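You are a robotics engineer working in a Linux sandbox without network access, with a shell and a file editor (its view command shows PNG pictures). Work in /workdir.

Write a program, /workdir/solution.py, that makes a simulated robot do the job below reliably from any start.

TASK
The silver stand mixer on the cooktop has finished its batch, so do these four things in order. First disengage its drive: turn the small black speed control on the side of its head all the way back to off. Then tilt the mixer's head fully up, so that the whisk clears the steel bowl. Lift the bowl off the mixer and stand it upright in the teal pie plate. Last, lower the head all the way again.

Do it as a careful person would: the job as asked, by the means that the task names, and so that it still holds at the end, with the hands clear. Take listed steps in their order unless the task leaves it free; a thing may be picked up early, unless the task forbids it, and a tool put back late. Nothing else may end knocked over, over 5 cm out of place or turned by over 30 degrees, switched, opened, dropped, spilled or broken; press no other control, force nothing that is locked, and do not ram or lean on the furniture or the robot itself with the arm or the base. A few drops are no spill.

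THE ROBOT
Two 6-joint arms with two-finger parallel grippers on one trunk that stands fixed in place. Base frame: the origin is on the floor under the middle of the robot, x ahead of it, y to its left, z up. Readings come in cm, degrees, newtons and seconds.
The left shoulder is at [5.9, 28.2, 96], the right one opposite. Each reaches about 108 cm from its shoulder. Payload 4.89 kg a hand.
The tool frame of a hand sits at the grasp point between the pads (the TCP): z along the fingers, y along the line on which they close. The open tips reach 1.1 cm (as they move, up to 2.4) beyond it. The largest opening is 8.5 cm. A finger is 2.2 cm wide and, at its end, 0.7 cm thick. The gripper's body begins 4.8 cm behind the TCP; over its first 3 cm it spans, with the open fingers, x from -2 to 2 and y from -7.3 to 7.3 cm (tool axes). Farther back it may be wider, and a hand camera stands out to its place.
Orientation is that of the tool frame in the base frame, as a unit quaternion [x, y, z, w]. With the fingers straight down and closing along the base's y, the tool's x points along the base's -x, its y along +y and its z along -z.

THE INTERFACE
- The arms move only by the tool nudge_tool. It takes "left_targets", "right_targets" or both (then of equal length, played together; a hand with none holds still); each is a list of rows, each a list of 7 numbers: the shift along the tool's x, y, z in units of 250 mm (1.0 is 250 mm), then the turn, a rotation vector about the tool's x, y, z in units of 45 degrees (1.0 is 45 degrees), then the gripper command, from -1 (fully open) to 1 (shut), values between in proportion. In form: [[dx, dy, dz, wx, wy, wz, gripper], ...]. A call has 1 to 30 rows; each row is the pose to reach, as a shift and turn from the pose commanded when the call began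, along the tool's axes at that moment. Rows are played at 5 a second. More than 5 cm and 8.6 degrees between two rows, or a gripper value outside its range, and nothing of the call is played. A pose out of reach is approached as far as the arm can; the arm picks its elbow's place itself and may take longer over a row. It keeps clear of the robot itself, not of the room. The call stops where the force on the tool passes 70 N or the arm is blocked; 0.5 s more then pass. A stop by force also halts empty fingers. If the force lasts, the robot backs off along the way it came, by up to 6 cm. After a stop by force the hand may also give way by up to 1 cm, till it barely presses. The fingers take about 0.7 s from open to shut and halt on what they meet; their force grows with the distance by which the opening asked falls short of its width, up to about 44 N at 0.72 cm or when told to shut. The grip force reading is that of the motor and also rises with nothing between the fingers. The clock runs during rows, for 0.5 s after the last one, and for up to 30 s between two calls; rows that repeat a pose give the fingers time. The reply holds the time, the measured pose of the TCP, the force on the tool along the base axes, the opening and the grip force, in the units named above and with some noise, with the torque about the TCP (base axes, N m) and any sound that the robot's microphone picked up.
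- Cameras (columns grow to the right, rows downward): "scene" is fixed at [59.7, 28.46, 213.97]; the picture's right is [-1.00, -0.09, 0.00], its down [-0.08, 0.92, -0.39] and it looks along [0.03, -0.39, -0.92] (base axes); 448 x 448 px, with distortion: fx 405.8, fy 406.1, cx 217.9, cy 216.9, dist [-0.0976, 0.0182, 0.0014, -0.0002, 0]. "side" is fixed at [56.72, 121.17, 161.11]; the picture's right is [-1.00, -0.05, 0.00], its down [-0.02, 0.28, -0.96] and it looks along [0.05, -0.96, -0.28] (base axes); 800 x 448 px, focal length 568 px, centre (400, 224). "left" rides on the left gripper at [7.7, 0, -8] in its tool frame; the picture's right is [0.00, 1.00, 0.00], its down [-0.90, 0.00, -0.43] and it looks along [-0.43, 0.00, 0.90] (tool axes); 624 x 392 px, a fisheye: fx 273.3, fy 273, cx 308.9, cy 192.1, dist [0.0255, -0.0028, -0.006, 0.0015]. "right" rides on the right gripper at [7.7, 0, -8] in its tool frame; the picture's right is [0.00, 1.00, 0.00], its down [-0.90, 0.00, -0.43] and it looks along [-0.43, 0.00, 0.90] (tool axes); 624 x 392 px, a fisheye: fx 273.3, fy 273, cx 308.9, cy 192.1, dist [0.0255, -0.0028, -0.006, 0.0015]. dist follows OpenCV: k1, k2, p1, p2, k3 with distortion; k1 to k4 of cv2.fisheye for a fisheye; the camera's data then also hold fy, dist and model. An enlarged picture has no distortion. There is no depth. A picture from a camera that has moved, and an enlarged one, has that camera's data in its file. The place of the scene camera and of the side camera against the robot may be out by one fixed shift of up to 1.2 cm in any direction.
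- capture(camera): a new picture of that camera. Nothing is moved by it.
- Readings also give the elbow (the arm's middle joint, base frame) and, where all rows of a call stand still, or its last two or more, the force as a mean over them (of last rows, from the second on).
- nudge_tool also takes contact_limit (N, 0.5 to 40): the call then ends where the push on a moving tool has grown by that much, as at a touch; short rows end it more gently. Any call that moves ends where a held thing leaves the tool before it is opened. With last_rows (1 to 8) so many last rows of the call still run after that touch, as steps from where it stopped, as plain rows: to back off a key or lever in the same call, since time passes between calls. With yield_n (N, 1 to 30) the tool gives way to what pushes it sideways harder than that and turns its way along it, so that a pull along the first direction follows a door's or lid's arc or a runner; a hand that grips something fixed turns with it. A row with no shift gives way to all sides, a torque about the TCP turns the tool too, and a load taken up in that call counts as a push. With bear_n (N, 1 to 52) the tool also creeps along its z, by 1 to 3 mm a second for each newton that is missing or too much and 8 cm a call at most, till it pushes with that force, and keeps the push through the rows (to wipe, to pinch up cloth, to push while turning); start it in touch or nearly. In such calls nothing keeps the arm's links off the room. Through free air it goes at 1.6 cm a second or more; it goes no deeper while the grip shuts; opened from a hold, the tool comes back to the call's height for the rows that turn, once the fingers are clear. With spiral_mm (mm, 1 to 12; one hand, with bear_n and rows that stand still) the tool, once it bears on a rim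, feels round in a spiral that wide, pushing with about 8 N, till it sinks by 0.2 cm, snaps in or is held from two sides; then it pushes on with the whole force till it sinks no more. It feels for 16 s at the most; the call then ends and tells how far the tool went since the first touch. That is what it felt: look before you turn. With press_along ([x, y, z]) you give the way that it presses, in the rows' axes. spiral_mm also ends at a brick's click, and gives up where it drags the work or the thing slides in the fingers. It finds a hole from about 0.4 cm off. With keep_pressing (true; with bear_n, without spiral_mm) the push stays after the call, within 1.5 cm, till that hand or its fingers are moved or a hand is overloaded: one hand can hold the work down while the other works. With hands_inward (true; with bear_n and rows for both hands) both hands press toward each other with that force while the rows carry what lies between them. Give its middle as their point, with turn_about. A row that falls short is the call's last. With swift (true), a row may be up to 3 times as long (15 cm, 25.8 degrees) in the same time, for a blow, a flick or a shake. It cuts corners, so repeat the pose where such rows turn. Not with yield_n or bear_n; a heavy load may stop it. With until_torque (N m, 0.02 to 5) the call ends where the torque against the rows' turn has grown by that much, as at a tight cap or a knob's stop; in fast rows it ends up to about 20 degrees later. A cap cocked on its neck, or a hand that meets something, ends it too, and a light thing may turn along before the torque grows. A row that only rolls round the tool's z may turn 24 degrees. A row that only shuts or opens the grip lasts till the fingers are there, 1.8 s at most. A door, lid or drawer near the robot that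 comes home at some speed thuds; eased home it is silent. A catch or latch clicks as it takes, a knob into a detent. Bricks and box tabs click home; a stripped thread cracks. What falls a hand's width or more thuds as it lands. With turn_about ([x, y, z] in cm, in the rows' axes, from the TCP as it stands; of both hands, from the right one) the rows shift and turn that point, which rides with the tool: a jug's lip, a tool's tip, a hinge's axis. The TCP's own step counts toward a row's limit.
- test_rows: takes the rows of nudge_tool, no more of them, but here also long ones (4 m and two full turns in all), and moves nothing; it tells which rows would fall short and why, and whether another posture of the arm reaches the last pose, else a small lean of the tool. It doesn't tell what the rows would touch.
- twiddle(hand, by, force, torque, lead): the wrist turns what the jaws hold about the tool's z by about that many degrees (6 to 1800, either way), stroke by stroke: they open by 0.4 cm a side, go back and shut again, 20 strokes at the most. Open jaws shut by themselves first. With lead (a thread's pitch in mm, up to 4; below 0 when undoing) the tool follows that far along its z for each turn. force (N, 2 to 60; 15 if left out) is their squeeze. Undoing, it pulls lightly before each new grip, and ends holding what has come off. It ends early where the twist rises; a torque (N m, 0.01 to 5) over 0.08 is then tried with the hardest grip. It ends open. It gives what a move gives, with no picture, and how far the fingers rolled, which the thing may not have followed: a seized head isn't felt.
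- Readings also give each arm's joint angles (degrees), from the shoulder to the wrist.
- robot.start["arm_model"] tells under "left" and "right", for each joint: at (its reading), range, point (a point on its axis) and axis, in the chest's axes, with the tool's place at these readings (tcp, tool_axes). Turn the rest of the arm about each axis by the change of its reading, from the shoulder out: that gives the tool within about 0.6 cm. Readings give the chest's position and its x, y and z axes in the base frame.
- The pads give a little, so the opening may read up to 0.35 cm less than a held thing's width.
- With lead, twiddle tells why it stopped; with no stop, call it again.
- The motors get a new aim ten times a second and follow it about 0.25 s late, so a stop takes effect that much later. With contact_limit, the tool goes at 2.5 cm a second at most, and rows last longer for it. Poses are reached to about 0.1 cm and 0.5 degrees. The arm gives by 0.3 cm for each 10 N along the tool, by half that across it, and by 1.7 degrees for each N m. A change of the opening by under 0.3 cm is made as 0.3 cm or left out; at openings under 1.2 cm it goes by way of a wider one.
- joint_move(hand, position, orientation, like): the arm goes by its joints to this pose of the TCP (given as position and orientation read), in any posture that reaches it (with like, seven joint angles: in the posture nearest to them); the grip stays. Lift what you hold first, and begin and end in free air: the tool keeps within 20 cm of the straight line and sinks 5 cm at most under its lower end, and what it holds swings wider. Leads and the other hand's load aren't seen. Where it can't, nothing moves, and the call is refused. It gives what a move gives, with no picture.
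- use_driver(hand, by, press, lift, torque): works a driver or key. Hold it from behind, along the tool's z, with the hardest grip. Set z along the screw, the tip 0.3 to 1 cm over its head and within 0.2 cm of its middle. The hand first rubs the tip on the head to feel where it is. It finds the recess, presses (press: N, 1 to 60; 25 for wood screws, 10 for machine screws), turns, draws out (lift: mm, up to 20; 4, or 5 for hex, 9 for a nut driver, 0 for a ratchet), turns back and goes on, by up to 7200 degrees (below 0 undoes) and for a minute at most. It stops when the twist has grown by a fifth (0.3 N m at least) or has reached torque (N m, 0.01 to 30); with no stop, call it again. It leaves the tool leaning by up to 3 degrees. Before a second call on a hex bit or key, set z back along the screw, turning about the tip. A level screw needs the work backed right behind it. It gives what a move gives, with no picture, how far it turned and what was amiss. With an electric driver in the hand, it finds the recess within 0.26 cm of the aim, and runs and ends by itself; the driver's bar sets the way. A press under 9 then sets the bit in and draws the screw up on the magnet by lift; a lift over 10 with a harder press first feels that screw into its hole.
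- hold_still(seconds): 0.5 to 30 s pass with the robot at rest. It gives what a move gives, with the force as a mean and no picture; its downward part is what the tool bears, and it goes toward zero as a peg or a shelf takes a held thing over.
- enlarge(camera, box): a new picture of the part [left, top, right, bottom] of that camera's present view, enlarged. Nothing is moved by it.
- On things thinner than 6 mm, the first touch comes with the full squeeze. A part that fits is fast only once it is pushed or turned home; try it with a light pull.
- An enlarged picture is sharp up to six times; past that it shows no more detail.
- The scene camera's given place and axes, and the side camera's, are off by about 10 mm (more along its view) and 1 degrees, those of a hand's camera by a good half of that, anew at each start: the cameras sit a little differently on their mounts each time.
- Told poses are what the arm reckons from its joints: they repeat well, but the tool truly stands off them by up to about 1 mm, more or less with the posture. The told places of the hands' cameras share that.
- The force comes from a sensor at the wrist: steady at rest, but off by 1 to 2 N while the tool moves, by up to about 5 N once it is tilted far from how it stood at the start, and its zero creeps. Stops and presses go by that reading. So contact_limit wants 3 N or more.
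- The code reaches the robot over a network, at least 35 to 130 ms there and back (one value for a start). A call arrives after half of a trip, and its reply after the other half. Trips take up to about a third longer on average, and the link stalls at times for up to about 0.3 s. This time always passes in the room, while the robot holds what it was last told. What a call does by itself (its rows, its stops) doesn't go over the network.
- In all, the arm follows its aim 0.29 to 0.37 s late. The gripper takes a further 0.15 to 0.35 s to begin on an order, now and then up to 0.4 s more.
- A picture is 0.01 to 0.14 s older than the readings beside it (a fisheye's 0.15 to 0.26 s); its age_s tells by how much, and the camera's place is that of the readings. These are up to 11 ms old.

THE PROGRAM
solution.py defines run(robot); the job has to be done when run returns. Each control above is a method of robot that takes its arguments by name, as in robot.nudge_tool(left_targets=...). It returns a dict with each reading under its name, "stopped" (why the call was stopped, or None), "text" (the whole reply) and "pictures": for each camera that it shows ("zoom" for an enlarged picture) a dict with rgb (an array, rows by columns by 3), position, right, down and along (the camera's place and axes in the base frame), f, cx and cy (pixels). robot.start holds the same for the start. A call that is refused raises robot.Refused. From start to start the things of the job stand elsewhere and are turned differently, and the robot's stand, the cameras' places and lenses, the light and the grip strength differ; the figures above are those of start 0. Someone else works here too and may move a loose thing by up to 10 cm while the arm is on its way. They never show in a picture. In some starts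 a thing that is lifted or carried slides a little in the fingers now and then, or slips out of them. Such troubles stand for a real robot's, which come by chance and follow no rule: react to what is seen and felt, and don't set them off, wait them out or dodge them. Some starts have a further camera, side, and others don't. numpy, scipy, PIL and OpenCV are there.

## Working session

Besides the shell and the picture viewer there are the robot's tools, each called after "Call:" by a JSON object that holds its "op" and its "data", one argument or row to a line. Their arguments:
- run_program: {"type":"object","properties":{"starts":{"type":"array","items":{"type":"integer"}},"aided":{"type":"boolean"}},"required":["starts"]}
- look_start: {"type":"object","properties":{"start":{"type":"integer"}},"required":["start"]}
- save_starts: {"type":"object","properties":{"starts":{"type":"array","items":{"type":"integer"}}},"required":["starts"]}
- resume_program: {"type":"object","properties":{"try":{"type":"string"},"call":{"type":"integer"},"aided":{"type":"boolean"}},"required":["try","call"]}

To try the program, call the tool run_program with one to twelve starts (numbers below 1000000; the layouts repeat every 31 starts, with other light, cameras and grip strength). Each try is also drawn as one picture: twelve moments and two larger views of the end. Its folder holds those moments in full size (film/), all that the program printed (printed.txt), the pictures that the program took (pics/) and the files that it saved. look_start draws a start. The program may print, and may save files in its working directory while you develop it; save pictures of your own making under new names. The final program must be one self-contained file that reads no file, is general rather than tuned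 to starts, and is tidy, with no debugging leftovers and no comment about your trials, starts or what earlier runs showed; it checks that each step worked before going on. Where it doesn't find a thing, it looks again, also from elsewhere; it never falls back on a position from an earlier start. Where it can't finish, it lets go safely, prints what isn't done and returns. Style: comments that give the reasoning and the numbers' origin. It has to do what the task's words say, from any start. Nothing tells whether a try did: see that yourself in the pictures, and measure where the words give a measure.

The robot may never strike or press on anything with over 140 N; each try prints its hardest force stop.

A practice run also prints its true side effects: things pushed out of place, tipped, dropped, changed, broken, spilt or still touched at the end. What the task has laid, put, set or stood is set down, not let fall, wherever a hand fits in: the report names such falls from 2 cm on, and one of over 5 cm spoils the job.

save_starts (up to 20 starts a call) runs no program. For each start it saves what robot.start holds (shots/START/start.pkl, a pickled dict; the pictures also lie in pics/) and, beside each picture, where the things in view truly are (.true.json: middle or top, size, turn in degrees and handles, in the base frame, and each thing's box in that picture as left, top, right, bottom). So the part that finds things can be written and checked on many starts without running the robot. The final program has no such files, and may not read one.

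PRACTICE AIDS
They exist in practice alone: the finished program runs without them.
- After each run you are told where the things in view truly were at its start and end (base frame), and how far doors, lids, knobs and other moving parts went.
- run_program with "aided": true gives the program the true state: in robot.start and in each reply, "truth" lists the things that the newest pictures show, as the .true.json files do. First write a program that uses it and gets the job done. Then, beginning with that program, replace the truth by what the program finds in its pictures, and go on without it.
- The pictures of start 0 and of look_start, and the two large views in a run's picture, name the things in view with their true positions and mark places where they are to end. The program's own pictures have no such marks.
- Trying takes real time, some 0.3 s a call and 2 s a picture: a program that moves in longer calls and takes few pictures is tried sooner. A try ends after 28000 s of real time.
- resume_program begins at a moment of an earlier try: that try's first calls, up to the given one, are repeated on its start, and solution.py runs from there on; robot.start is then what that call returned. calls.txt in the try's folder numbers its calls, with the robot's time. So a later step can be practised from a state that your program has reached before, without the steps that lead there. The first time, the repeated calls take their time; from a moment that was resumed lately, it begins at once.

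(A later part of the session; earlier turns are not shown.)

View /workdir/pics/a.png

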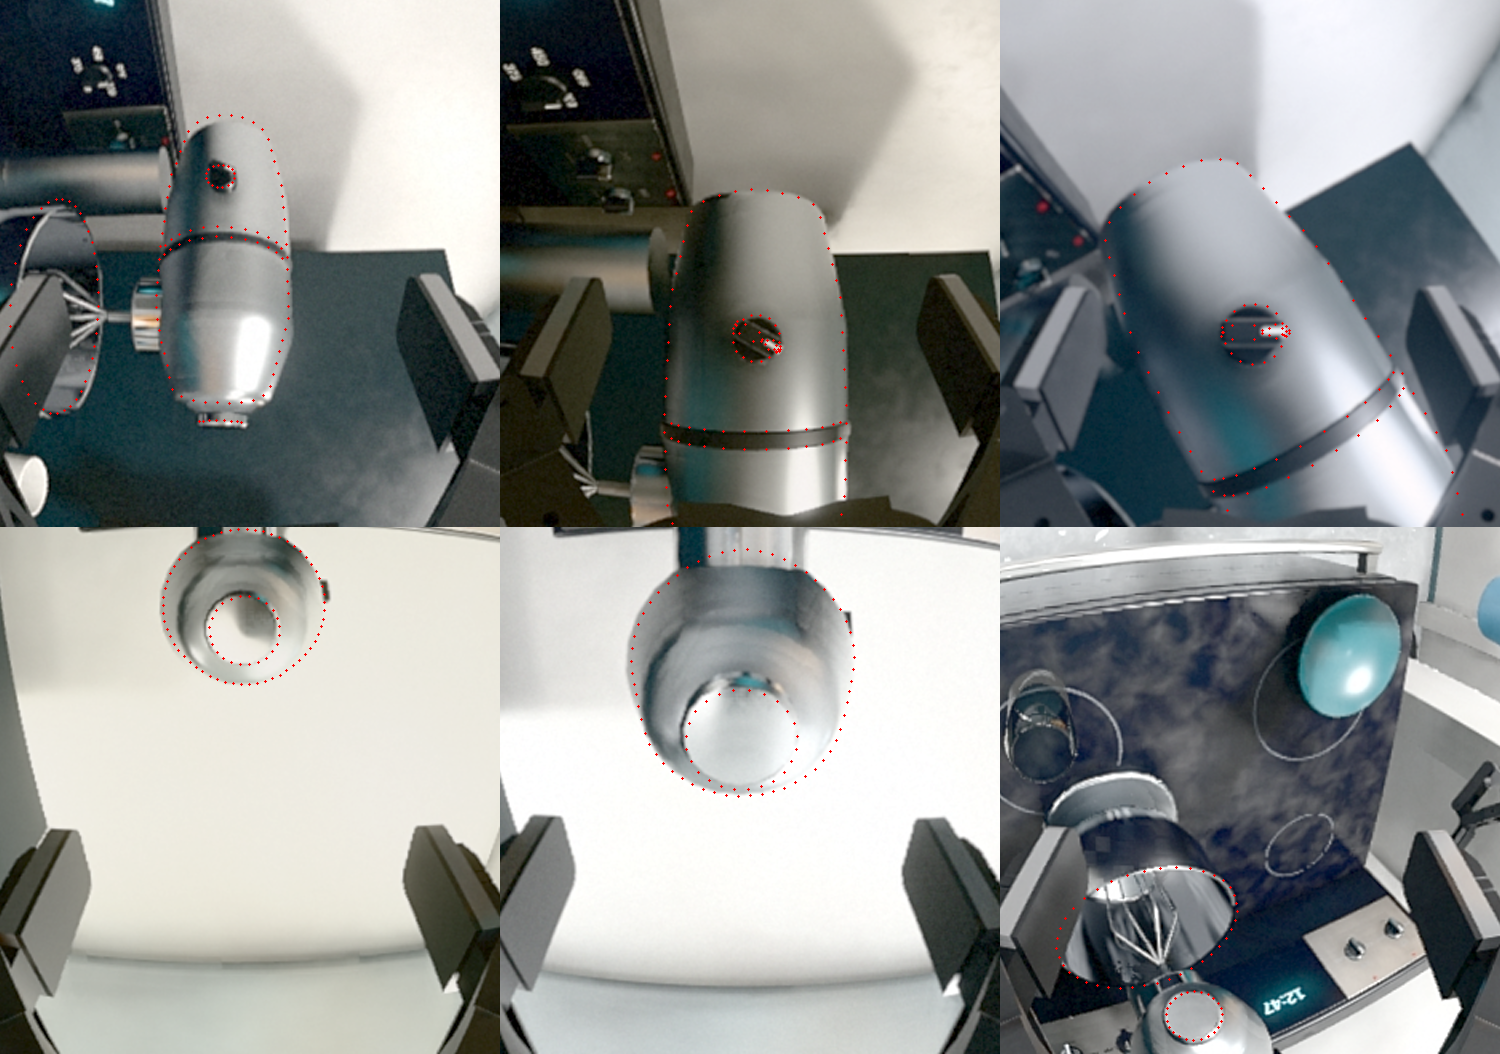

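```bash
cd /workdir/dev && ls -la && cat core.py && cat model.py
```

```text
total 64892
drwxr-xr-x 2 agent agent     4096 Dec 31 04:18 .
drwxr-xr-x 7 agent agent     4096 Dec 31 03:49 ..
-rw-r--r-- 1 agent agent     7202 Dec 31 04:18 core.py
-rw-r--r-- 1 agent agent 66346042 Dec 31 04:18 ds.pkl
-rw-r--r-- 1 agent agent      538 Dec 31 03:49 e1.py
-rw-r--r-- 1 agent agent     1464 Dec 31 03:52 e2.py
-rw-r--r-- 1 agent agent     1253 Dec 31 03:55 e3.py
-rw-r--r-- 1 agent agent      902 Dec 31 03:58 e4.py
-rw-r--r-- 1 agent agent     1892 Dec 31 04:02 e5.py
-rw-r--r-- 1 agent agent     2525 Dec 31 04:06 e6.py
-rw-r--r-- 1 agent agent     1198 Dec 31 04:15 e7.py
-rw-r--r-- 1 agent agent     1243 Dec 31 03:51 grid.py
-rw-r--r-- 1 agent agent     1073 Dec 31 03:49 kin.py
-rw-r--r-- 1 agent agent     4337 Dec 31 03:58 lib.py
-rw-r--r-- 1 agent agent       63 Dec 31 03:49 mk.sh
-rw-r--r-- 1 agent agent     2473 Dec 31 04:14 model.py
-rw-r--r-- 1 agent agent      586 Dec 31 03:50 mont.py
-rw-r--r-- 1 agent agent      669 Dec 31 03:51 p1.py
-rw-r--r-- 1 agent agent      740 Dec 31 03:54 p2.py
-rw-r--r-- 1 agent agent      970 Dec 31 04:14 t2.py
-rw-r--r-- 1 agent agent      741 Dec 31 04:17 t3.py
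-rw-r--r-- 1 agent agent     2261 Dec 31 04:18 t4.py
-rw-r--r-- 1 agent agent      776 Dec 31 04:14 t_mix.py
-rw-r--r-- 1 agent agent     1623 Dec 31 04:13 t_pad.py
import cv2
import numpy as np
from scipy.ndimage import map_coordinates
from scipy.optimize import minimize
from scipy.spatial.transform import Rotation

X, Y, UP = np.eye(3)


# ---------------------------------------------------------------- geometry

def unit(v):
    v = np.asarray(v, float)
    return v / np.linalg.norm(v)


def turn(axis, degrees):
    return Rotation.from_rotvec(unit(axis) * np.radians(degrees)).as_matrix()


def angle_between(a, b):
    return np.degrees(np.arccos(np.clip(unit(a) @ unit(b), -1, 1)))


def frame(z, x_hint):
    """The orientation with this z axis whose x axis lies nearest to x_hint."""
    z = unit(z)
    x = unit(x_hint - z * (x_hint @ z))
    return np.column_stack([x, np.cross(z, x), z])


def grid(*ranges):
    """All combinations of the given values, one to a row."""
    return np.stack(np.meshgrid(*ranges, indexing="ij"), -1).reshape(-1, len(ranges))


def span(half, step):
    return np.arange(-round(half / step), round(half / step) + 1) * step


# An outline is an array of short 3D segments (n, 2, 3) that should show as edges.

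def polyline(points, pieces=1):
    points = np.asarray(points, float)
    at = np.linspace(0, len(points) - 1, (len(points) - 1) * pieces + 1)
    fine = np.column_stack([np.interp(at, np.arange(len(points)), c) for c in points.T])
    return np.stack([fine[:-1], fine[1:]], 1)


def ring(centre, axis, radius, pieces, facing=None):
    """A circle; with facing (the eye), only the 140 degrees of it turned toward that point."""
    if facing is None:
        axes, half = frame(axis, np.eye(3)[np.argmin(np.abs(axis))]), np.pi
    else:
        axes, half = frame(axis, facing - centre), np.radians(70)
    a = ((np.arange(pieces)[:, None, None] + [[0.4], [0.6]]) * 2 / pieces - 1) * half
    return centre + radius * (np.cos(a) * axes[:, 0] + np.sin(a) * axes[:, 1])


def turned(profile):
    """Points on a body turned about the z axis, from its (height, radius) pairs."""
    a = np.linspace(0, 2 * np.pi, 40, endpoint=False)
    return np.concatenate([np.column_stack([r * np.cos(a), r * np.sin(a), np.full_like(a, h)])
                           for h, r in profile])


def silhouette(points, eye, pieces):
    """The outline of the convex body through these points as the eye sees it, cut evenly."""
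    sight = points.mean(0) - eye
    seen = (points - eye) @ frame(sight, np.eye(3)[np.argmin(np.abs(sight))])
    flat = seen[:, :2] / seen[:, 2:]
    hull = cv2.convexHull(flat.astype(np.float32), returnPoints=False)[:, 0]
    hull = np.roll(hull, -np.argmin(flat[hull, 0]))
    hull = np.append(hull, hull[0])
    way = np.append(0, np.cumsum(np.linalg.norm(np.diff(flat[hull], axis=0), axis=1)))
    # Each piece is kept short, so that it doesn't cut the corners.
    at = (np.arange(pieces)[:, None] + [0.4, 0.6]) * way[-1] / pieces
    return np.stack([np.interp(at, way, c) for c in points[hull].T], -1)


# ---------------------------------------------------------------- pictures

class View:
    """One picture with its camera; scores how well an outline matches it."""

    def __init__(self, picture, mount=np.zeros(6)):
        self.data = picture
        self.remount(mount)
        self.rgb = picture["rgb"].astype(np.float32)
        # The logarithm makes contrast independent of exposure; the offset hushes grain in the dark.
        self.log = np.log(self.rgb + 20)
        self.tensors = {}

    def remount(self, mount):
        """Corrects the camera's told pose by a shift (cm) and a turn (degrees) in its own axes."""
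        told = np.column_stack([self.data["right"], self.data["down"], self.data["along"]])
        self.eye = self.data["position"] + told @ mount[:3]
        self.axes = told @ Rotation.from_rotvec(np.radians(mount[3:])).as_matrix()

    def project(self, points):
        c = (points - self.eye) @ self.axes
        x, y, z = c[..., 0], c[..., 1], c[..., 2]
        model, k = self.data.get("model"), self.data.get("dist")
        if model == "fisheye":
            r = np.hypot(x, y) + 1e-9
            a = np.arctan2(r, z)
            gain = a * np.polyval([k[3], k[2], k[1], k[0], 1], np.minimum(a, 1.5) ** 2) / r
            x, y = x * gain, y * gain
        else:
            x, y = x / np.maximum(z, 1e-3), y / np.maximum(z, 1e-3)
            if model == "radial":
                r2 = np.minimum(x * x + y * y, 1.5)
                gain = np.polyval([k[4], k[1], k[0], 1], r2)
                x, y = (x * gain + 2 * k[2] * x * y + k[3] * (r2 + 2 * x * x),
                        y * gain + 2 * k[3] * x * y + k[2] * (r2 + 2 * y * y))
        f = self.data["f"]
        return np.stack([self.data["cx"] + f * x, self.data["cy"] + self.data.get("fy", f) * y], -1)

    @staticmethod
    def sample(image, pixels):
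        return map_coordinates(image, [pixels[..., 1], pixels[..., 0]], order=1, cval=0.0)

    def tensor(self, blur):
        """The colour structure tensor, spread by blur pixels: it shows steps and thin lines alike."""
        if blur not in self.tensors:
            smooth = cv2.GaussianBlur(self.log, (0, 0), 0.8)
            gx = cv2.Sobel(smooth, cv2.CV_32F, 1, 0, scale=1 / 8)
            gy = cv2.Sobel(smooth, cv2.CV_32F, 0, 1, scale=1 / 8)
            self.tensors[blur] = [cv2.GaussianBlur(t.mean(2), (0, 0), blur)
                                  for t in (gx * gx, gx * gy, gy * gy)]
        return self.tensors[blur]

    def edges(self, outline, blur):
        """For each segment, the contrast across it less that along it: about 0 off an edge."""
        ends = self.project(outline)
        middle = ends.mean(-2)
        t = ends[..., 1, :] - ends[..., 0, :]
        t /= np.linalg.norm(t, axis=-1, keepdims=True) + 1e-9
        xx, xy, yy = (self.sample(j, middle) for j in self.tensor(blur))
        along = xx * t[..., 0] ** 2 + 2 * xy * t[..., 0] * t[..., 1] + yy * t[..., 1] ** 2
        along = np.sqrt(np.maximum(along, 0))
        across = np.sqrt(np.maximum(xx + yy - along ** 2, 0))
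        # A strong edge (0.1 per pixel or more) counts little more than a fair one, so that glints don't rule.
        return (across - along) / (across + along + 0.06)


def best_shifts(score, outline, shifts, count=1):
    """The shifts of an outline that score best, as (score, shift) pairs at least 3 steps apart."""
    scores = np.concatenate([score(outline + part[:, None, None, :])
                             for part in np.array_split(shifts, len(shifts) // 500 + 1)])
    apart = 3 * np.linalg.norm(shifts[1] - shifts[0])
    best = []
    for _ in range(count):
        i = np.argmax(scores)
        best.append((scores[i], shifts[i]))
        scores[np.linalg.norm(shifts - shifts[i], axis=1) < apart] = -np.inf
    return best


def climb(score, start, steps):
    """Local search for the best score; steps gives each parameter's scale."""
    start, steps = np.asarray(start, float), np.asarray(steps, float)
    simplex = np.vstack([np.zeros(len(start)), np.eye(len(start))])
    found = minimize(lambda p: -score(start + p * steps), simplex[0], method="Nelder-Mead",
                     options={"initial_simplex": simplex, "xatol": 0.03, "fatol": 1e-4})
    return start + found.x * steps, -found.fun
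from core import *
COOKTOP = 91.5
HINGE_HEIGHT = 29.0
HEAD_AXIS = 5.5
HEAD_PROFILE = [(-24.3, 4.2), (-17.8, 6.1), (-10.5, 6.2), (-3.3, 6.2), (4.3, 4.9)]
BAND = (-11.5, -10.6); BAND_R=6.35
HUB_FACE, HUB_RADIUS = -27.0, 2.2
DIAL = np.array([-6.5, 6.3, 5.5]); DISC=(0.6,1.45)
WHISK_X = -17.0
RIM_RADIUS, BOWL_HEIGHT = 10.15, 16.5
FOOT_HEIGHT = 2.8
PAD=[ 0.2,0.69,0.81,-2.68,1.14,-0.75,-0.1 ]
def pad_outline(gap):
    yi,yo,zt,zb,xn,xf,yr=PAD; parts=[]
    for s in (-1,1):
        g=gap/2
        parts+= [polyline([[xn,s*(g+yi),zb],[xn,s*(g+yi),zt]],8),polyline([[xn,s*(g+yo),zb],[xn,s*(g+yo),zt]],8),
                 polyline([[xn,s*(g+yi),zt],[xn,s*(g+yo),zt]],4),polyline([[xn,s*(g+yi),zb],[xn,s*(g+yo),zb]],4),
                 polyline([[xn-.3,s*(g+yr),zt],[xf,s*(g+yr),zt],[xf,s*(g+yr),zb+.5]],4)]
    return np.concatenate(parts)
def fit_mount(pic,p,R,gap):
    v=View(pic); o=p+pad_outline(gap)@R.T; A=v.axes.copy()
    c=best_shifts(lambda o:v.edges(o,2).mean(-1),o,grid(span(1.4,.14),span(1.4,.14),span(2.6,.26))@A.T,3)
    def sc(mt):
        v.remount(mt); return v.edges(o,0.7).mean()-0.003*np.sum((mt[3:]/0.6)**2)
    return max((climb(sc,np.r_[-t@A,0,0,0],[.1]*3+[.4]*3) for _,t in c),key=lambda x:x[1])
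class Mixer:
    def __init__(self, hinge, yaw, tilt=0.0):
        self.hinge, self.yaw, self.tilt = np.asarray(hinge, float), yaw, tilt
        self.axes = turn(UP, yaw)
        self.head_axes = self.axes @ turn(Y, tilt)
    def at(self, point): return self.hinge + np.asarray(point) @ self.axes.T
    def on_head(self, point): return self.hinge + np.asarray(point) @ self.head_axes.T
    def head_outline(self, eye):
        back, side, _ = self.head_axes.T
        core = self.on_head([0, 0, HEAD_AXIS])
        parts = [silhouette(core, back, HEAD_PROFILE, eye, 6)]
        hub = core + HUB_FACE * back
        from_front = unit(eye - hub) @ -back
        if from_front < 0.8:
            parts += [ring(core + x * back, back, BAND_R, 12, eye) for x in BAND]
        parts.append(ring(hub, back, HUB_RADIUS, 24) if from_front > 0.3 else ring(hub, back, HUB_RADIUS, 6, eye))
        disc = self.on_head(DIAL + DISC[0] * Y)
        if unit(eye - disc) @ side > 0.5:
            parts.append(ring(disc, side, DISC[1], 16))
        return np.concatenate(parts)
    def outline(self, eye):
        rim = ring(self.at([WHISK_X, 0, FOOT_HEIGHT + BOWL_HEIGHT - HINGE_HEIGHT]), UP, RIM_RADIUS, 40)
        return np.concatenate([self.head_outline(eye), rim])
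```

```bash
cd /workdir/dev && cat lib.py && cat e2.py && cat e5.py && cat e6.py && cat e7.py
```

```text
import numpy as np, cv2, pickle
from scipy.spatial.transform import Rotation as Rot
np.set_printoptions(precision=2, suppress=True, linewidth=160)
def unit(v):
    v=np.asarray(v,float); return v/np.linalg.norm(v)
def turn(axis,deg):
    return Rot.from_rotvec(unit(axis)*np.radians(deg)).as_matrix()
def frame(z,xhint):
    z=unit(z); x=np.asarray(xhint,float); x=unit(x-z*(x@z)); return np.column_stack([x,np.cross(z,x),z])
class Rb:
    def __init__(s,robot):
        s.r=robot; s.last=robot.start; s.grip={'left':-1.,'right':-1.}; s.n=0; s.cmd={}
    def pose(s,h):
        return np.array(s.last[h+'_position'],float), Rot.from_quat(s.last[h+'_orientation']).as_matrix()
    def aim(s,h): return s.cmd.get(h) or s.pose(h)
    def show(s,h,tag=''):
        l=s.last; p,R=s.pose(h)
        extra=[x for x in l['text'].split('\n') if not x.startswith(('left','right','chest','t:','truth','stopped'))]
        print(tag,'t',l['t'],'p',p,'F',l[h+'_force'],'T',l[h+'_ft_torque'],'gap',l[h+'_finger_gap'],l[h+'_gripper_force'],'q',[int(v) for v in l[h+'_joint angles']],(l['stopped'] or '')[:330],str(extra)[:300] if extra else '')
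    def path(s,h,poses,grip=None,**kw):
        if grip is not None: s.grip[h]=grip
        for i in range(0,len(poses),30):
            p0,R0=s.aim(h)
            rows=[[*(R0.T@(p-p0)/25),*(Rot.from_matrix(R0.T@R).as_rotvec()/np.radians(45)),s.grip[h]] for p,R in poses[i:i+30]]
            s.last=s.r.nudge_tool(**{h+'_targets':[[float(v) for v in r] for r in rows]},**kw)
            s.cmd[h]=poses[i:i+30][-1]
            if s.last['stopped']: s.cmd.pop(h); break
        return s.last
    def line(s,p0,R0,p,R,step=3.,dstep=6.):
        rv=Rot.from_matrix(R0.T@R).as_rotvec()
        n=max(1,int(np.ceil(max(np.linalg.norm(p-p0)/step,np.degrees(np.linalg.norm(rv))/dstep))))
        return [(p0+(p-p0)*k/n,R0@Rot.from_rotvec(rv*k/n).as_matrix()) for k in range(1,n+1)]
    def move(s,h,p=None,R=None,grip=None,step=3.,dstep=6.,**kw):
        p0,R0=s.aim(h)
        p=p0 if p is None else np.asarray(p,float); R=R0 if R is None else R
        return s.path(h,s.line(p0,R0,p,R,step,dstep),grip,**kw)
    def setgrip(s,h,g,n=1):
        s.grip[h]=g
        s.last=s.r.nudge_tool(**{h+'_targets':[[0,0,0,0,0,0,g]]*n}); return s.last
    def cap(s,cam,name=None):
        r=s.r.capture(camera=cam); pic=r['pictures'][cam]
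        if name: pickle.dump(dict(pic=pic,truth=r.get('truth')),open(name+'.pkl','wb'))
        s.truth=r.get('truth')
        return pic
    def zoom(s,cam,box,name=None):
        r=s.r.enlarge(camera=cam,box=[int(b) for b in box]); pic=r['pictures']['zoom']
        if name: pickle.dump(dict(pic=pic,truth=r.get('truth')),open(name+'.pkl','wb'))
        return pic
def things(tr):
    if isinstance(tr,dict): tr=tr.get('things',tr)
    return {t['name']:t for t in tr}
def project(pic,P):
    P=np.atleast_2d(np.asarray(P,float))-pic['position']
    c=P@np.column_stack([pic['right'],pic['down'],pic['along']])
    m=pic.get('model'); fy=pic.get('fy',pic['f'])
    if m=='fisheye':
        r=np.hypot(c[:,0],c[:,1])+1e-12; th=np.arctan2(r,c[:,2]); k=pic['dist']
        d=th*(1+k[0]*th**2+k[1]*th**4+k[2]*th**6+k[3]*th**8)/r; x,y=c[:,0]*d,c[:,1]*d
    else:
        x,y=c[:,0]/c[:,2],c[:,1]/c[:,2]
        if m=='radial':
            k1,k2,p1,p2,k3=pic['dist']; r2=x*x+y*y; g=1+k1*r2+k2*r2**2+k3*r2**3
            x,y=x*g+2*p1*x*y+p2*(r2+2*x*x),y*g+p1*(r2+2*y*y)+2*p2*x*y
    return np.column_stack([pic['cx']+pic['f']*x,pic['cy']+fy*y])
def rays(pic,uv):
    uv=np.atleast_2d(np.asarray(uv,float)); m=pic.get('model'); fy=pic.get('fy',pic['f'])
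    x,y=(uv[:,0]-pic['cx'])/pic['f'],(uv[:,1]-pic['cy'])/fy
    if m=='fisheye':
        d=np.hypot(x,y)+1e-12; th=d.copy(); k=pic['dist']
        for _ in range(10): th=d/(1+k[0]*th**2+k[1]*th**4+k[2]*th**6+k[3]*th**8)
        c=np.column_stack([x/d*np.sin(th),y/d*np.sin(th),np.cos(th)])
    else:
        if m=='radial':
            q=cv2.undistortPoints(np.column_stack([x,y]).reshape(-1,1,2),np.eye(3),np.asarray(pic['dist'],float)).reshape(-1,2); x,y=q.T
        c=np.column_stack([x,y,np.ones_like(x)]); c/=np.linalg.norm(c,axis=1)[:,None]
    return c@np.vstack([pic['right'],pic['down'],pic['along']])
def onplane(pic,uv,axis,val):
    d=rays(pic,uv); o=np.asarray(pic['position']); return o+d*((val-o[axis])/d[:,axis])[:,None]
def dialR(a,th):
    a=np.radians(a); R=frame([np.sin(a),-np.cos(a),0],[1,1,0]); return turn([0,-1,0],th)@R
def G(gap): return float(np.clip(1-2*gap/8.5,-1,1))
def run(robot):
    b=Rb(robot); T=things(robot.start['truth'])
    D=np.array(T['silver mixer speed dial']['pivot'])
    def tr(tag):
        b.cap('scene'); t=things(b.truth); print(tag,{k:(v.get('now'),v['centre']) for k,v in t.items()})
    a=48
    def tcp(R,h): return D+[0,h,0]-2.4*R[:,2]+1.1*R[:,0]
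    R=dialR(60,0)
    b.move('left',D+[-22,22,2],R); b.show('left','pre'); b.cap('left','l0')
    R=dialR(a,0)
    b.move('left',tcp(R,9),R); b.show('left','look'); b.cap('left','l1'); b.zoom('left',[220,110,400,290],'l1z')
    R=dialR(a,30)
    b.move('left',tcp(R,5),R,grip=G(4.2)); b.show('left','look2'); b.cap('left','l2')
    b.move('left',tcp(R,-0.6),R,step=0.25,contact_limit=4); b.show('left','touch'); print('tcp at h=0',tcp(R,0))
    p,_=b.pose('left'); b.move('left',p+[0,0.5,0],R); b.show('left','back')
    b.setgrip('left',1,3); b.show('left','grip'); b.cap('left','l3'); b.zoom('side',[240,180,320,240],'s3')
    p,R=b.pose('left')
    for k in range(1,10):
        Q=turn([0,-1,0],-4*k)
        b.move('left',D+Q@(p-D),Q@R,dstep=2); b.show('left','turn%d'%k)
        if k%2==0 or k>6: tr('')
        if abs(b.last['left_ft_torque'][1])>3: break
    b.setgrip('left',G(4.2),3)
    p,R=b.pose('left'); b.move('left',p+[0,8,0],R); b.show('left','off'); b.cap('left','l4'); tr('end')
def G(gap): return float(np.clip(1-2*gap/8.5,-1,1))
def run(robot):
    b=Rb(robot); b.cap('scene'); T=things(b.truth)
    P=np.array(T['silver mixer head']['pivot'])
    def tr(tag):
        b.cap('scene'); t=things(b.truth); print(tag,{k[-10:]:(v.get('now'),v['centre']) for k,v in t.items() if k in('silver mixer head','stand mixer','mixing bowl')})
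    b.grip['right']=1
    out=unit([-0.65,0.76,0]); el=np.radians(56); z=-out*np.cos(el)-np.array([0,0,np.sin(el)]); R=frame(z,out)
    spot=P+[-25.0,6.6,0]; spot[2]=94.3
    tcp=spot-1.1*R[:,0]-2.4*z
    b.move('left',tcp+out*14+[0,0,16],R); b.show('left'); b.cap('left','l0')
    b.move('left',tcp+out*3+[0,0,3],R,grip=1); b.cap('left','l1')
    b.move('left',tcp+[0,0,0.9],R,step=1); b.show('left','above')
    b.move('left',tcp+[0,0,-2],R,step=0.3,contact_limit=6); b.show('left','touch'); print(tcp)
    p,_=b.pose('left'); b.move('left',p+[0,0,-0.6],R,step=0.3); b.show('left','press'); b.zoom('side',[260,250,400,350],'s1')
    p,R=b.pose('right'); H=P+[-26.4,0,5.5]
    def at(th):
        Q=turn([0,1,0],th); Qh=turn([0,1,0],th*0.5)
        return P+Q@(H-P)+Qh@(p-H),Qh@R
    last=0
    for th in (3,15,29,42,48,50,52,53.5,55):
        b.path('right',[at(t) for t in np.linspace(last,th,int((th-last)/1.2)+2)[1:]]); last=th; b.show('right','up%g'%th); print('   left',b.last['left_force'],b.last['left_position'])
        if th>20: tr('')
        if np.linalg.norm(b.last['right_force'])>45: break
    b.cap('right','r3'); b.zoom('side',[230,110,400,340],'s3')
    b.path('right',[at(50.5)]); b.show('right','relax'); tr('')
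    b.setgrip('right',G(6),3); p,R=b.pose('right'); b.move('right',p-10*R[:,2]); tr('released'); b.cap('right','r4')
    b.move('left',tcp+[0,0,0.9],step=0.5); b.move('left',tcp+out*14+[0,0,16]); tr('released2')
    b.last=robot.hold_still(seconds=10); tr('later');  b.zoom('side',[230,110,400,340],'s4')
def G(gap): return float(np.clip(1-2*gap/8.5,-1,1))
def look(pos,at,xh):
    c=frame(np.asarray(at,float)-pos,xh); R=c@turn([0,1,0],25.5); return np.asarray(pos)-R@[7.7,0,-8],R
def run(robot):
    b=Rb(robot); b.cap('scene'); T=things(b.truth)
    P=np.array(T['silver mixer head']['pivot']); B=np.array(T['mixing bowl']['centre']); PL=np.array(T['pie plate']['centre'])
    def tr(tag):
        b.cap('scene'); t=things(b.truth); print(tag,{k[-10:]:(v.get('now'),v['centre'],v.get('tilt')) for k,v in t.items() if k in('silver mixer head','pie plate','mixing bowl')})
    b.grip['right']=-1; b.grip['left']=G(4)
    pr,Rr=b.pose('right')
    b.move('right',*look(np.array([38,-18,140.]),[68,5,92],[-1,0,0])); b.show('right','watch'); b.cap('right','r0')
    R=turn([1,0,0],-4)@frame([0.5,0,-0.866],[-1,0,0])
    g=np.array([B[0],B[1]+10.05,110.8-1.3])
    b.move('left',g+[-12,8,8],R); b.show('left','pre'); b.cap('left','l0'); b.cap('right','r1')
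    b.move('left',g-7*R[:,2],R); b.cap('left','l1')
    b.move('left',g,R,step=0.5,contact_limit=5); b.show('left','in'); b.cap('left','l2')
    b.setgrip('left',1,3); b.show('left','grip'); tr('')
    p,R=b.pose('left')
    b.move('left',p+[0,0,2.5],step=0.6); b.show('left','lift'); tr(''); b.cap('left','l3'); b.zoom('side',[230,150,430,400],'s3')
    d=PL-B; d[2]=0
    b.move('left',p+d+[0,0,2.0],step=1.5); b.show('left','over'); tr(''); b.cap('right','r2'); b.cap('scene','c2')
    b.move('left',p+d+[0,0,-4],step=0.3,contact_limit=4); b.show('left','down'); tr('')
    b.setgrip('left',G(4),3); b.show('left','open'); tr('')
    p,R=b.pose('left'); b.move('left',p-8*R[:,2]); b.cap('left','l4'); b.cap('right','r3'); b.zoom('side',[320,250,480,420],'s4')
    b.move('left',[50,28,128]); tr('away')
    b.move('right',pr,Rr,grip=G(5.4)); b.cap('right','r4')
    b.move('right',pr+11.5*Rr[:,2],step=0.4,contact_limit=4); b.show('right','touch')
    p,R=b.pose('right'); b.move('right',p-0.4*R[:,2]); b.setgrip('right',1,3); b.show('right','grip')
    p,R=b.pose('right'); H=P+turn([0,1,0],50)@[-26.4,0,5.5]
    def at(th):
        Q=turn([0,1,0],th-50); Qh=turn([0,1,0],(th-50)*0.5)
        return P+Q@(H-P)+Qh@(p-H),Qh@R
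    last=50
    for th in (46,35,25,15,5,2,0,-1.5,-3):
        b.path('right',[at(t) for t in np.linspace(last,th,int(abs(th-last)/1.2)+2)[1:]]); last=th; b.show('right','dn%g'%th)
        if th<10: tr('')
    b.path('right',[at(0)]); b.setgrip('right',G(6),3); p,R=b.pose('right'); b.move('right',p-10*R[:,2]); tr('released'); b.cap('right','r5')
def dialR(a,th):
    a=np.radians(a); R=frame([np.sin(a),-np.cos(a),0],[1,1,0]); return turn([0,-1,0],th)@R
def look(pos,at,xh):
    c=frame(np.asarray(at,float)-pos,xh); R=c@turn([0,1,0],25.5); return np.asarray(pos)-R@[7.7,0,-8],R
def run(robot):
    b=Rb(robot); T=things(robot.start['truth'])
    D=np.array(T['silver mixer speed dial']['pivot']); P=np.array(T['silver mixer head']['pivot'])
    out=dict(T=T,start=robot.start)
    def cap(h,n):
        pic=b.cap(h); p,R=b.pose(h); out[n]=dict(pic=pic,p=p,R=R,gap=b.last[h+'_finger_gap'])
    def tcp(R,h): return D+[0,h,0]-2.4*R[:,2]+1.1*R[:,0]
    b.move('left',D+[-22,22,2],dialR(60,0)); cap('left','L0')
    R=dialR(48,0); b.move('left',tcp(R,12),R); cap('left','L1')
    R=dialR(48,30); b.move('left',tcp(R,6),R); cap('left','L2')
    R=dialR(48,0); b.move('left',tcp(R,6),R); cap('left','L3')
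    b.move('left',D+[-22,22,2],dialR(60,0))
    R=frame([1,0,0],[0,0,-1])
    b.move('right',P+[-44,0,8],R); cap('right','R0')
    b.move('right',P+[-34,0,5.5],R); cap('right','R1')
    b.move('right',P+[-44,0,8],R)
    b.move('right',*look(P+[-58,-3,20.],P+[-28,20,-28],[-1,0,0])); cap('right','R2')
    pickle.dump(out,open('data.pkl','wb'))
```

```bash
cd /workdir/dev && cat t4.py && cat t2.py && cat t_mix.py && cat grid.py && cat mont.py && cat kin.py; ls ../runs
```

```text
from t_mix import *
from model import *
DS=pickle.load(open('ds.pkl','rb'))
V=[]
for s,d in DS.items():
    P=np.array(d['T']['silver mixer head']['pivot'])
    for n in ('L0','L1','L2','L3','R0','R1','R2'): V.append((n,View(d[n]['pic']),d['m'+n[0]],P))
prm=dict(g0=0,g1=0,g2=0,g3=0,ax=5.5,ys=1.0,x0=-25.7,r0=2.9,x1=-24.4,r1=4.1,x2=-17.8,r2=6.0,x3=-10.5,r3=6.2,x4=-3.3,r4=6.2,x5=4.3,r5=4.9,x6=5.8,r6=3.5,
  b0=-12.9,b1=-12.0,br=6.35,hub=-27,hr=2.15,dh=0.6,dr=1.4,rim=10.15,rz=-9.7,pl=1.3,pw=0.5,ph=2.4,m0=0.3,m1=1.25,mw=0.13)
def rect(c,u,w,a0,a1,hw,n): return polyline([c+a0*u+hw*w,c+a1*u+hw*w,c+a1*u-hw*w,c+a0*u-hw*w,c+a0*u+hw*w],n)
def outl(p,n,P,eye):
    pts=turned([(p['x%d'%i],p['r%d'%i]) for i in range(7)])[:,[2,0,1]]*[1,p['ys'],1]+[0,0,p['ax']]+P
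    o=[silhouette(pts,eye,60)] if n!='R2' else []
    c=P+[0,0,p['ax']]
    if n[0]=='L':
        for k in('b0','b1'): o.append((ring(c+p[k]*X,X,p['br'],12,eye)-c)*[1,p['ys'],1]+c)
        D=P+[-6.5,6.3,5.5]; o.append(ring(D+p['dh']*Y,Y,p['dr'],16))
        if n!='L0':
            Q=turn(-Y,30); o.append(rect(D+p['ph']*Y,Q@UP,Q@X,-p['pl'],p['pl'],p['pw'],3)); o.append(rect(D+p['ph']*Y,Q@UP,Q@X,p['m0'],p['m1'],p['mw'],2))
        else: o.append(ring(c+p['hub']*X,X,p['hr'],8,eye))
    else: o.append(ring(c+p['hub']*X,X,p['hr'],24))
    if n in('L0','R2'): o.append(ring(P+[-17,0,p['rz']],UP,p['rim'],40))
    return np.concatenate(o)
def total(p,blur):
    t=0
    for n,v,m,P in V:
        v.remount(m+[p['g0'],p['g1'],p['g2'],p['g3'],0,0]); t+=v.edges(outl(p,n,P,v.eye),blur).sum()
    return t/len(V)
if __name__=='__main__':
  for blur,st in ((2,.2),(1.2,.1),(0.8,.05),(0.8,.05),(0.8,.025)):
    for k in prm:
        h=st*(0.1 if k=='ys' else 3 if k in('x2','x3','x4','x5','g3') else 1); cur=total(prm,blur)
        if k in('m0','m1','mw','pw','pl') and blur>1: continue
        for sg in(1,-1):
            for _ in range(8):
                q=dict(prm); q[k]+=sg*h; t=total(q,blur)
                if t>cur: prm,cur=q,t
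                else: break
    print(round(cur,2),{k:round(v,2) for k,v in prm.items()})
  ims=[]
  for n,v,m,P in [V[i] for i in (0,15,23,32,40,48)]: ims.append(draw(v,outl(prm,n,P,v.eye),1.6)[100:,250:750])
  save('a',np.vstack([np.hstack(ims[:3]),np.hstack(ims[3:])]))
from t_mix import *
from model import *
import time
ims=[]
for s in range(31):
    t0=time.time()
    d=pickle.load(open(f'/workdir/shots/{s}/start.pkl','rb')); v=View(d['pictures']['scene']); T=truth(s); P=np.array(T['silver mixer head']['pivot'])
    c0=np.array([95,-5,120.5]); C=[]
    for yaw in span(36,6):
        o=Mixer(c0,yaw).outline(v.eye)
        C+=[(sc,np.r_[c0+t,yaw]) for sc,t in best_shifts(lambda o:v.edges(o,2.5).mean(-1),o,grid(span(24,1.2),span(30,1.2),[0]),2)]
    C.sort(key=lambda x:-x[0])
    r=[climb(lambda p:v.edges(Mixer(p[:3],p[3]).outline(v.eye),1.2).mean(),c,[.6,.6,.6,2]) for _,c in C[:4]]; r.sort(key=lambda x:-x[1])
    wrong=max([sc for sc,c in C if np.linalg.norm(c[:3]-P)>6]+[0])
    print(s,'coarse %.2f wrong %.2f fine %.2f'%(C[0][0],wrong,r[0][1]),r[0][0]-np.r_[P,0],'%.1fs'%(time.time()-t0))
    ims.append(draw(v,Mixer(r[0][0][:3],r[0][0][3]).outline(v.eye),2,400))
save('a',np.vstack([np.hstack(ims[i:i+4]) for i in (0,4)]))
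from core import *
import pickle,json,glob
from grid import save,load
np.set_printoptions(precision=2,suppress=True,linewidth=150)
def truth(s):
    T={}
    for f in glob.glob(f'/workdir/shots/{s}/pics/*.true.json'):
        for t in json.load(open(f))['things']: T[t['name']]=t
    return T
def draw(v,o,sc=2,box=None,g=0.6):
    im=cv2.resize((255*(v.rgb/255.)**g).astype(np.uint8),None,fx=sc,fy=sc,interpolation=cv2.INTER_CUBIC)
    uv=v.project(o).mean(1)
    for q in uv: cv2.circle(im,tuple(int(x) for x in np.clip((q+.5)*sc,-9999,9999)),1,(255,0,0),-1)
    if box:
        c=np.clip((uv.min(0)+uv.max(0))/2*sc,box//2,None).astype(int); im=im[c[1]-box//2:c[1]+box//2,c[0]-box//2:c[0]+box//2]; im=np.pad(im,((0,box-im.shape[0]),(0,box-im.shape[1]),(0,0)))
    return im
from lib import *
from PIL import Image
def ortho(pic,axis,val,u,v,res=20,step=1):
    """resample pic on plane axis=val; u=(ax,lo,hi) v=(ax,lo,hi)"""
    nu=int(abs(u[2]-u[1])*res); nv=int(abs(v[2]-v[1])*res)
    U,V=np.meshgrid(np.linspace(u[1],u[2],nu),np.linspace(v[1],v[2],nv))
    P=np.zeros((nv,nu,3)); P[...,axis]=val; P[...,u[0]]=U; P[...,v[0]]=V
    uv=project(pic,P.reshape(-1,3)).reshape(nv,nu,2).astype(np.float32)
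    im=cv2.remap(pic['rgb'],uv[...,0],uv[...,1],cv2.INTER_CUBIC)
    im=(255*(im/255.)**0.6).astype(np.uint8)
    for a in np.arange(np.ceil(min(u[1:])/step)*step,max(u[1:]),step):
        x=int((a-u[1])/(u[2]-u[1])*(nu-1)); im[::4,x]=(255,255,0); cv2.putText(im,'%g'%a,(x+1,10),0,.35,(255,80,80))
    for a in np.arange(np.ceil(min(v[1:])/step)*step,max(v[1:]),step):
        y=int((a-v[1])/(v[2]-v[1])*(nv-1)); im[min(y,nv-1),::4]=(255,255,0); cv2.putText(im,'%g'%a,(0,y),0,.35,(255,80,80))
    return im
def load(f): return pickle.load(open(f,'rb'))['pic']
def start(s): return pickle.load(open(f'/workdir/shots/{s}/start.pkl','rb'))
def save(name,*ims):
    H=max(i.shape[0] for i in ims)
    Image.fromarray(np.hstack([np.pad(i,((0,H-i.shape[0]),(0,0),(0,0))) for i in ims])).save(f'/workdir/pics/{name}.png')
import sys,pickle,numpy as np
from PIL import Image
out=sys.argv[1]; cols=int(sys.argv[2]); H=int(sys.argv[3]); ims=[]
for f in sys.argv[4:]:
    im=Image.fromarray(pickle.load(open(f,'rb'))['pic']['rgb']) if f.endswith('.pkl') else Image.open(f).convert('RGB')
    ims.append(im.resize((int(im.width*H/im.height),H),Image.LANCZOS))
rows=[ims[i:i+cols] for i in range(0,len(ims),cols)]
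W=max(sum(i.width for i in r) for r in rows); o=Image.new('RGB',(W,H*len(rows)))
for k,r in enumerate(rows):
    x=0
    for i in r: o.paste(i,(x,k*H)); x+=i.width
o.save('/workdir/pics/'+out+'.png')
import numpy as np,pickle
from lib import *
from scipy.optimize import least_squares
M=pickle.load(open('/workdir/shots/1/start.pkl','rb'))['arm_model']
def fk(h,q):
    m=M[h]; R=np.eye(3); t=np.array([0,0,96.]); pts=[]
    for i in range(7):
        p=np.array(m['point'][i]); pts.append(R@p+t)
        if i==2: continue
        Ri=turn(m['axis'][i],q[i]-m['at'][i]); t=t+R@(p-Ri@p); R=R@Ri
    return R@np.array(m['tcp'])+t, R@np.array(m['tool_axes']).T, np.array(pts)
def ik(h,p,R,q0):
    idx=[0,1,3,4,5,6]; rg=np.array(M[h]['range'])[idx]
    def full(x): q=np.zeros(7); q[idx]=x; return q
    def f(x):
        a,B,_=fk(h,full(x)); return np.r_[a-p,Rot.from_matrix(B.T@R).as_rotvec()*30]
    r=least_squares(f,np.clip(np.array(q0,float)[idx],rg[:,0]+.01,rg[:,1]-.01),bounds=(rg[:,0],rg[:,1]))
    return full(r.x),np.linalg.norm(r.fun)
def follow(h,poses,q):
    out=[]
    for p,R in poses:
        q,e=ik(h,p,R,q); out.append((q,e))
    return out
def line(p0,R0,p,R,step=3.,dstep=6.):
    return Rb.line(None,np.array(p0,float),R0,np.array(p,float),R,step,dstep)
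003_start0
004_start0
005_start0
006_start0
007_start0
008_start0
009_start1
009_start11
009_start13
009_start23
009_start3
009_start6
009_start7
009_start9
```

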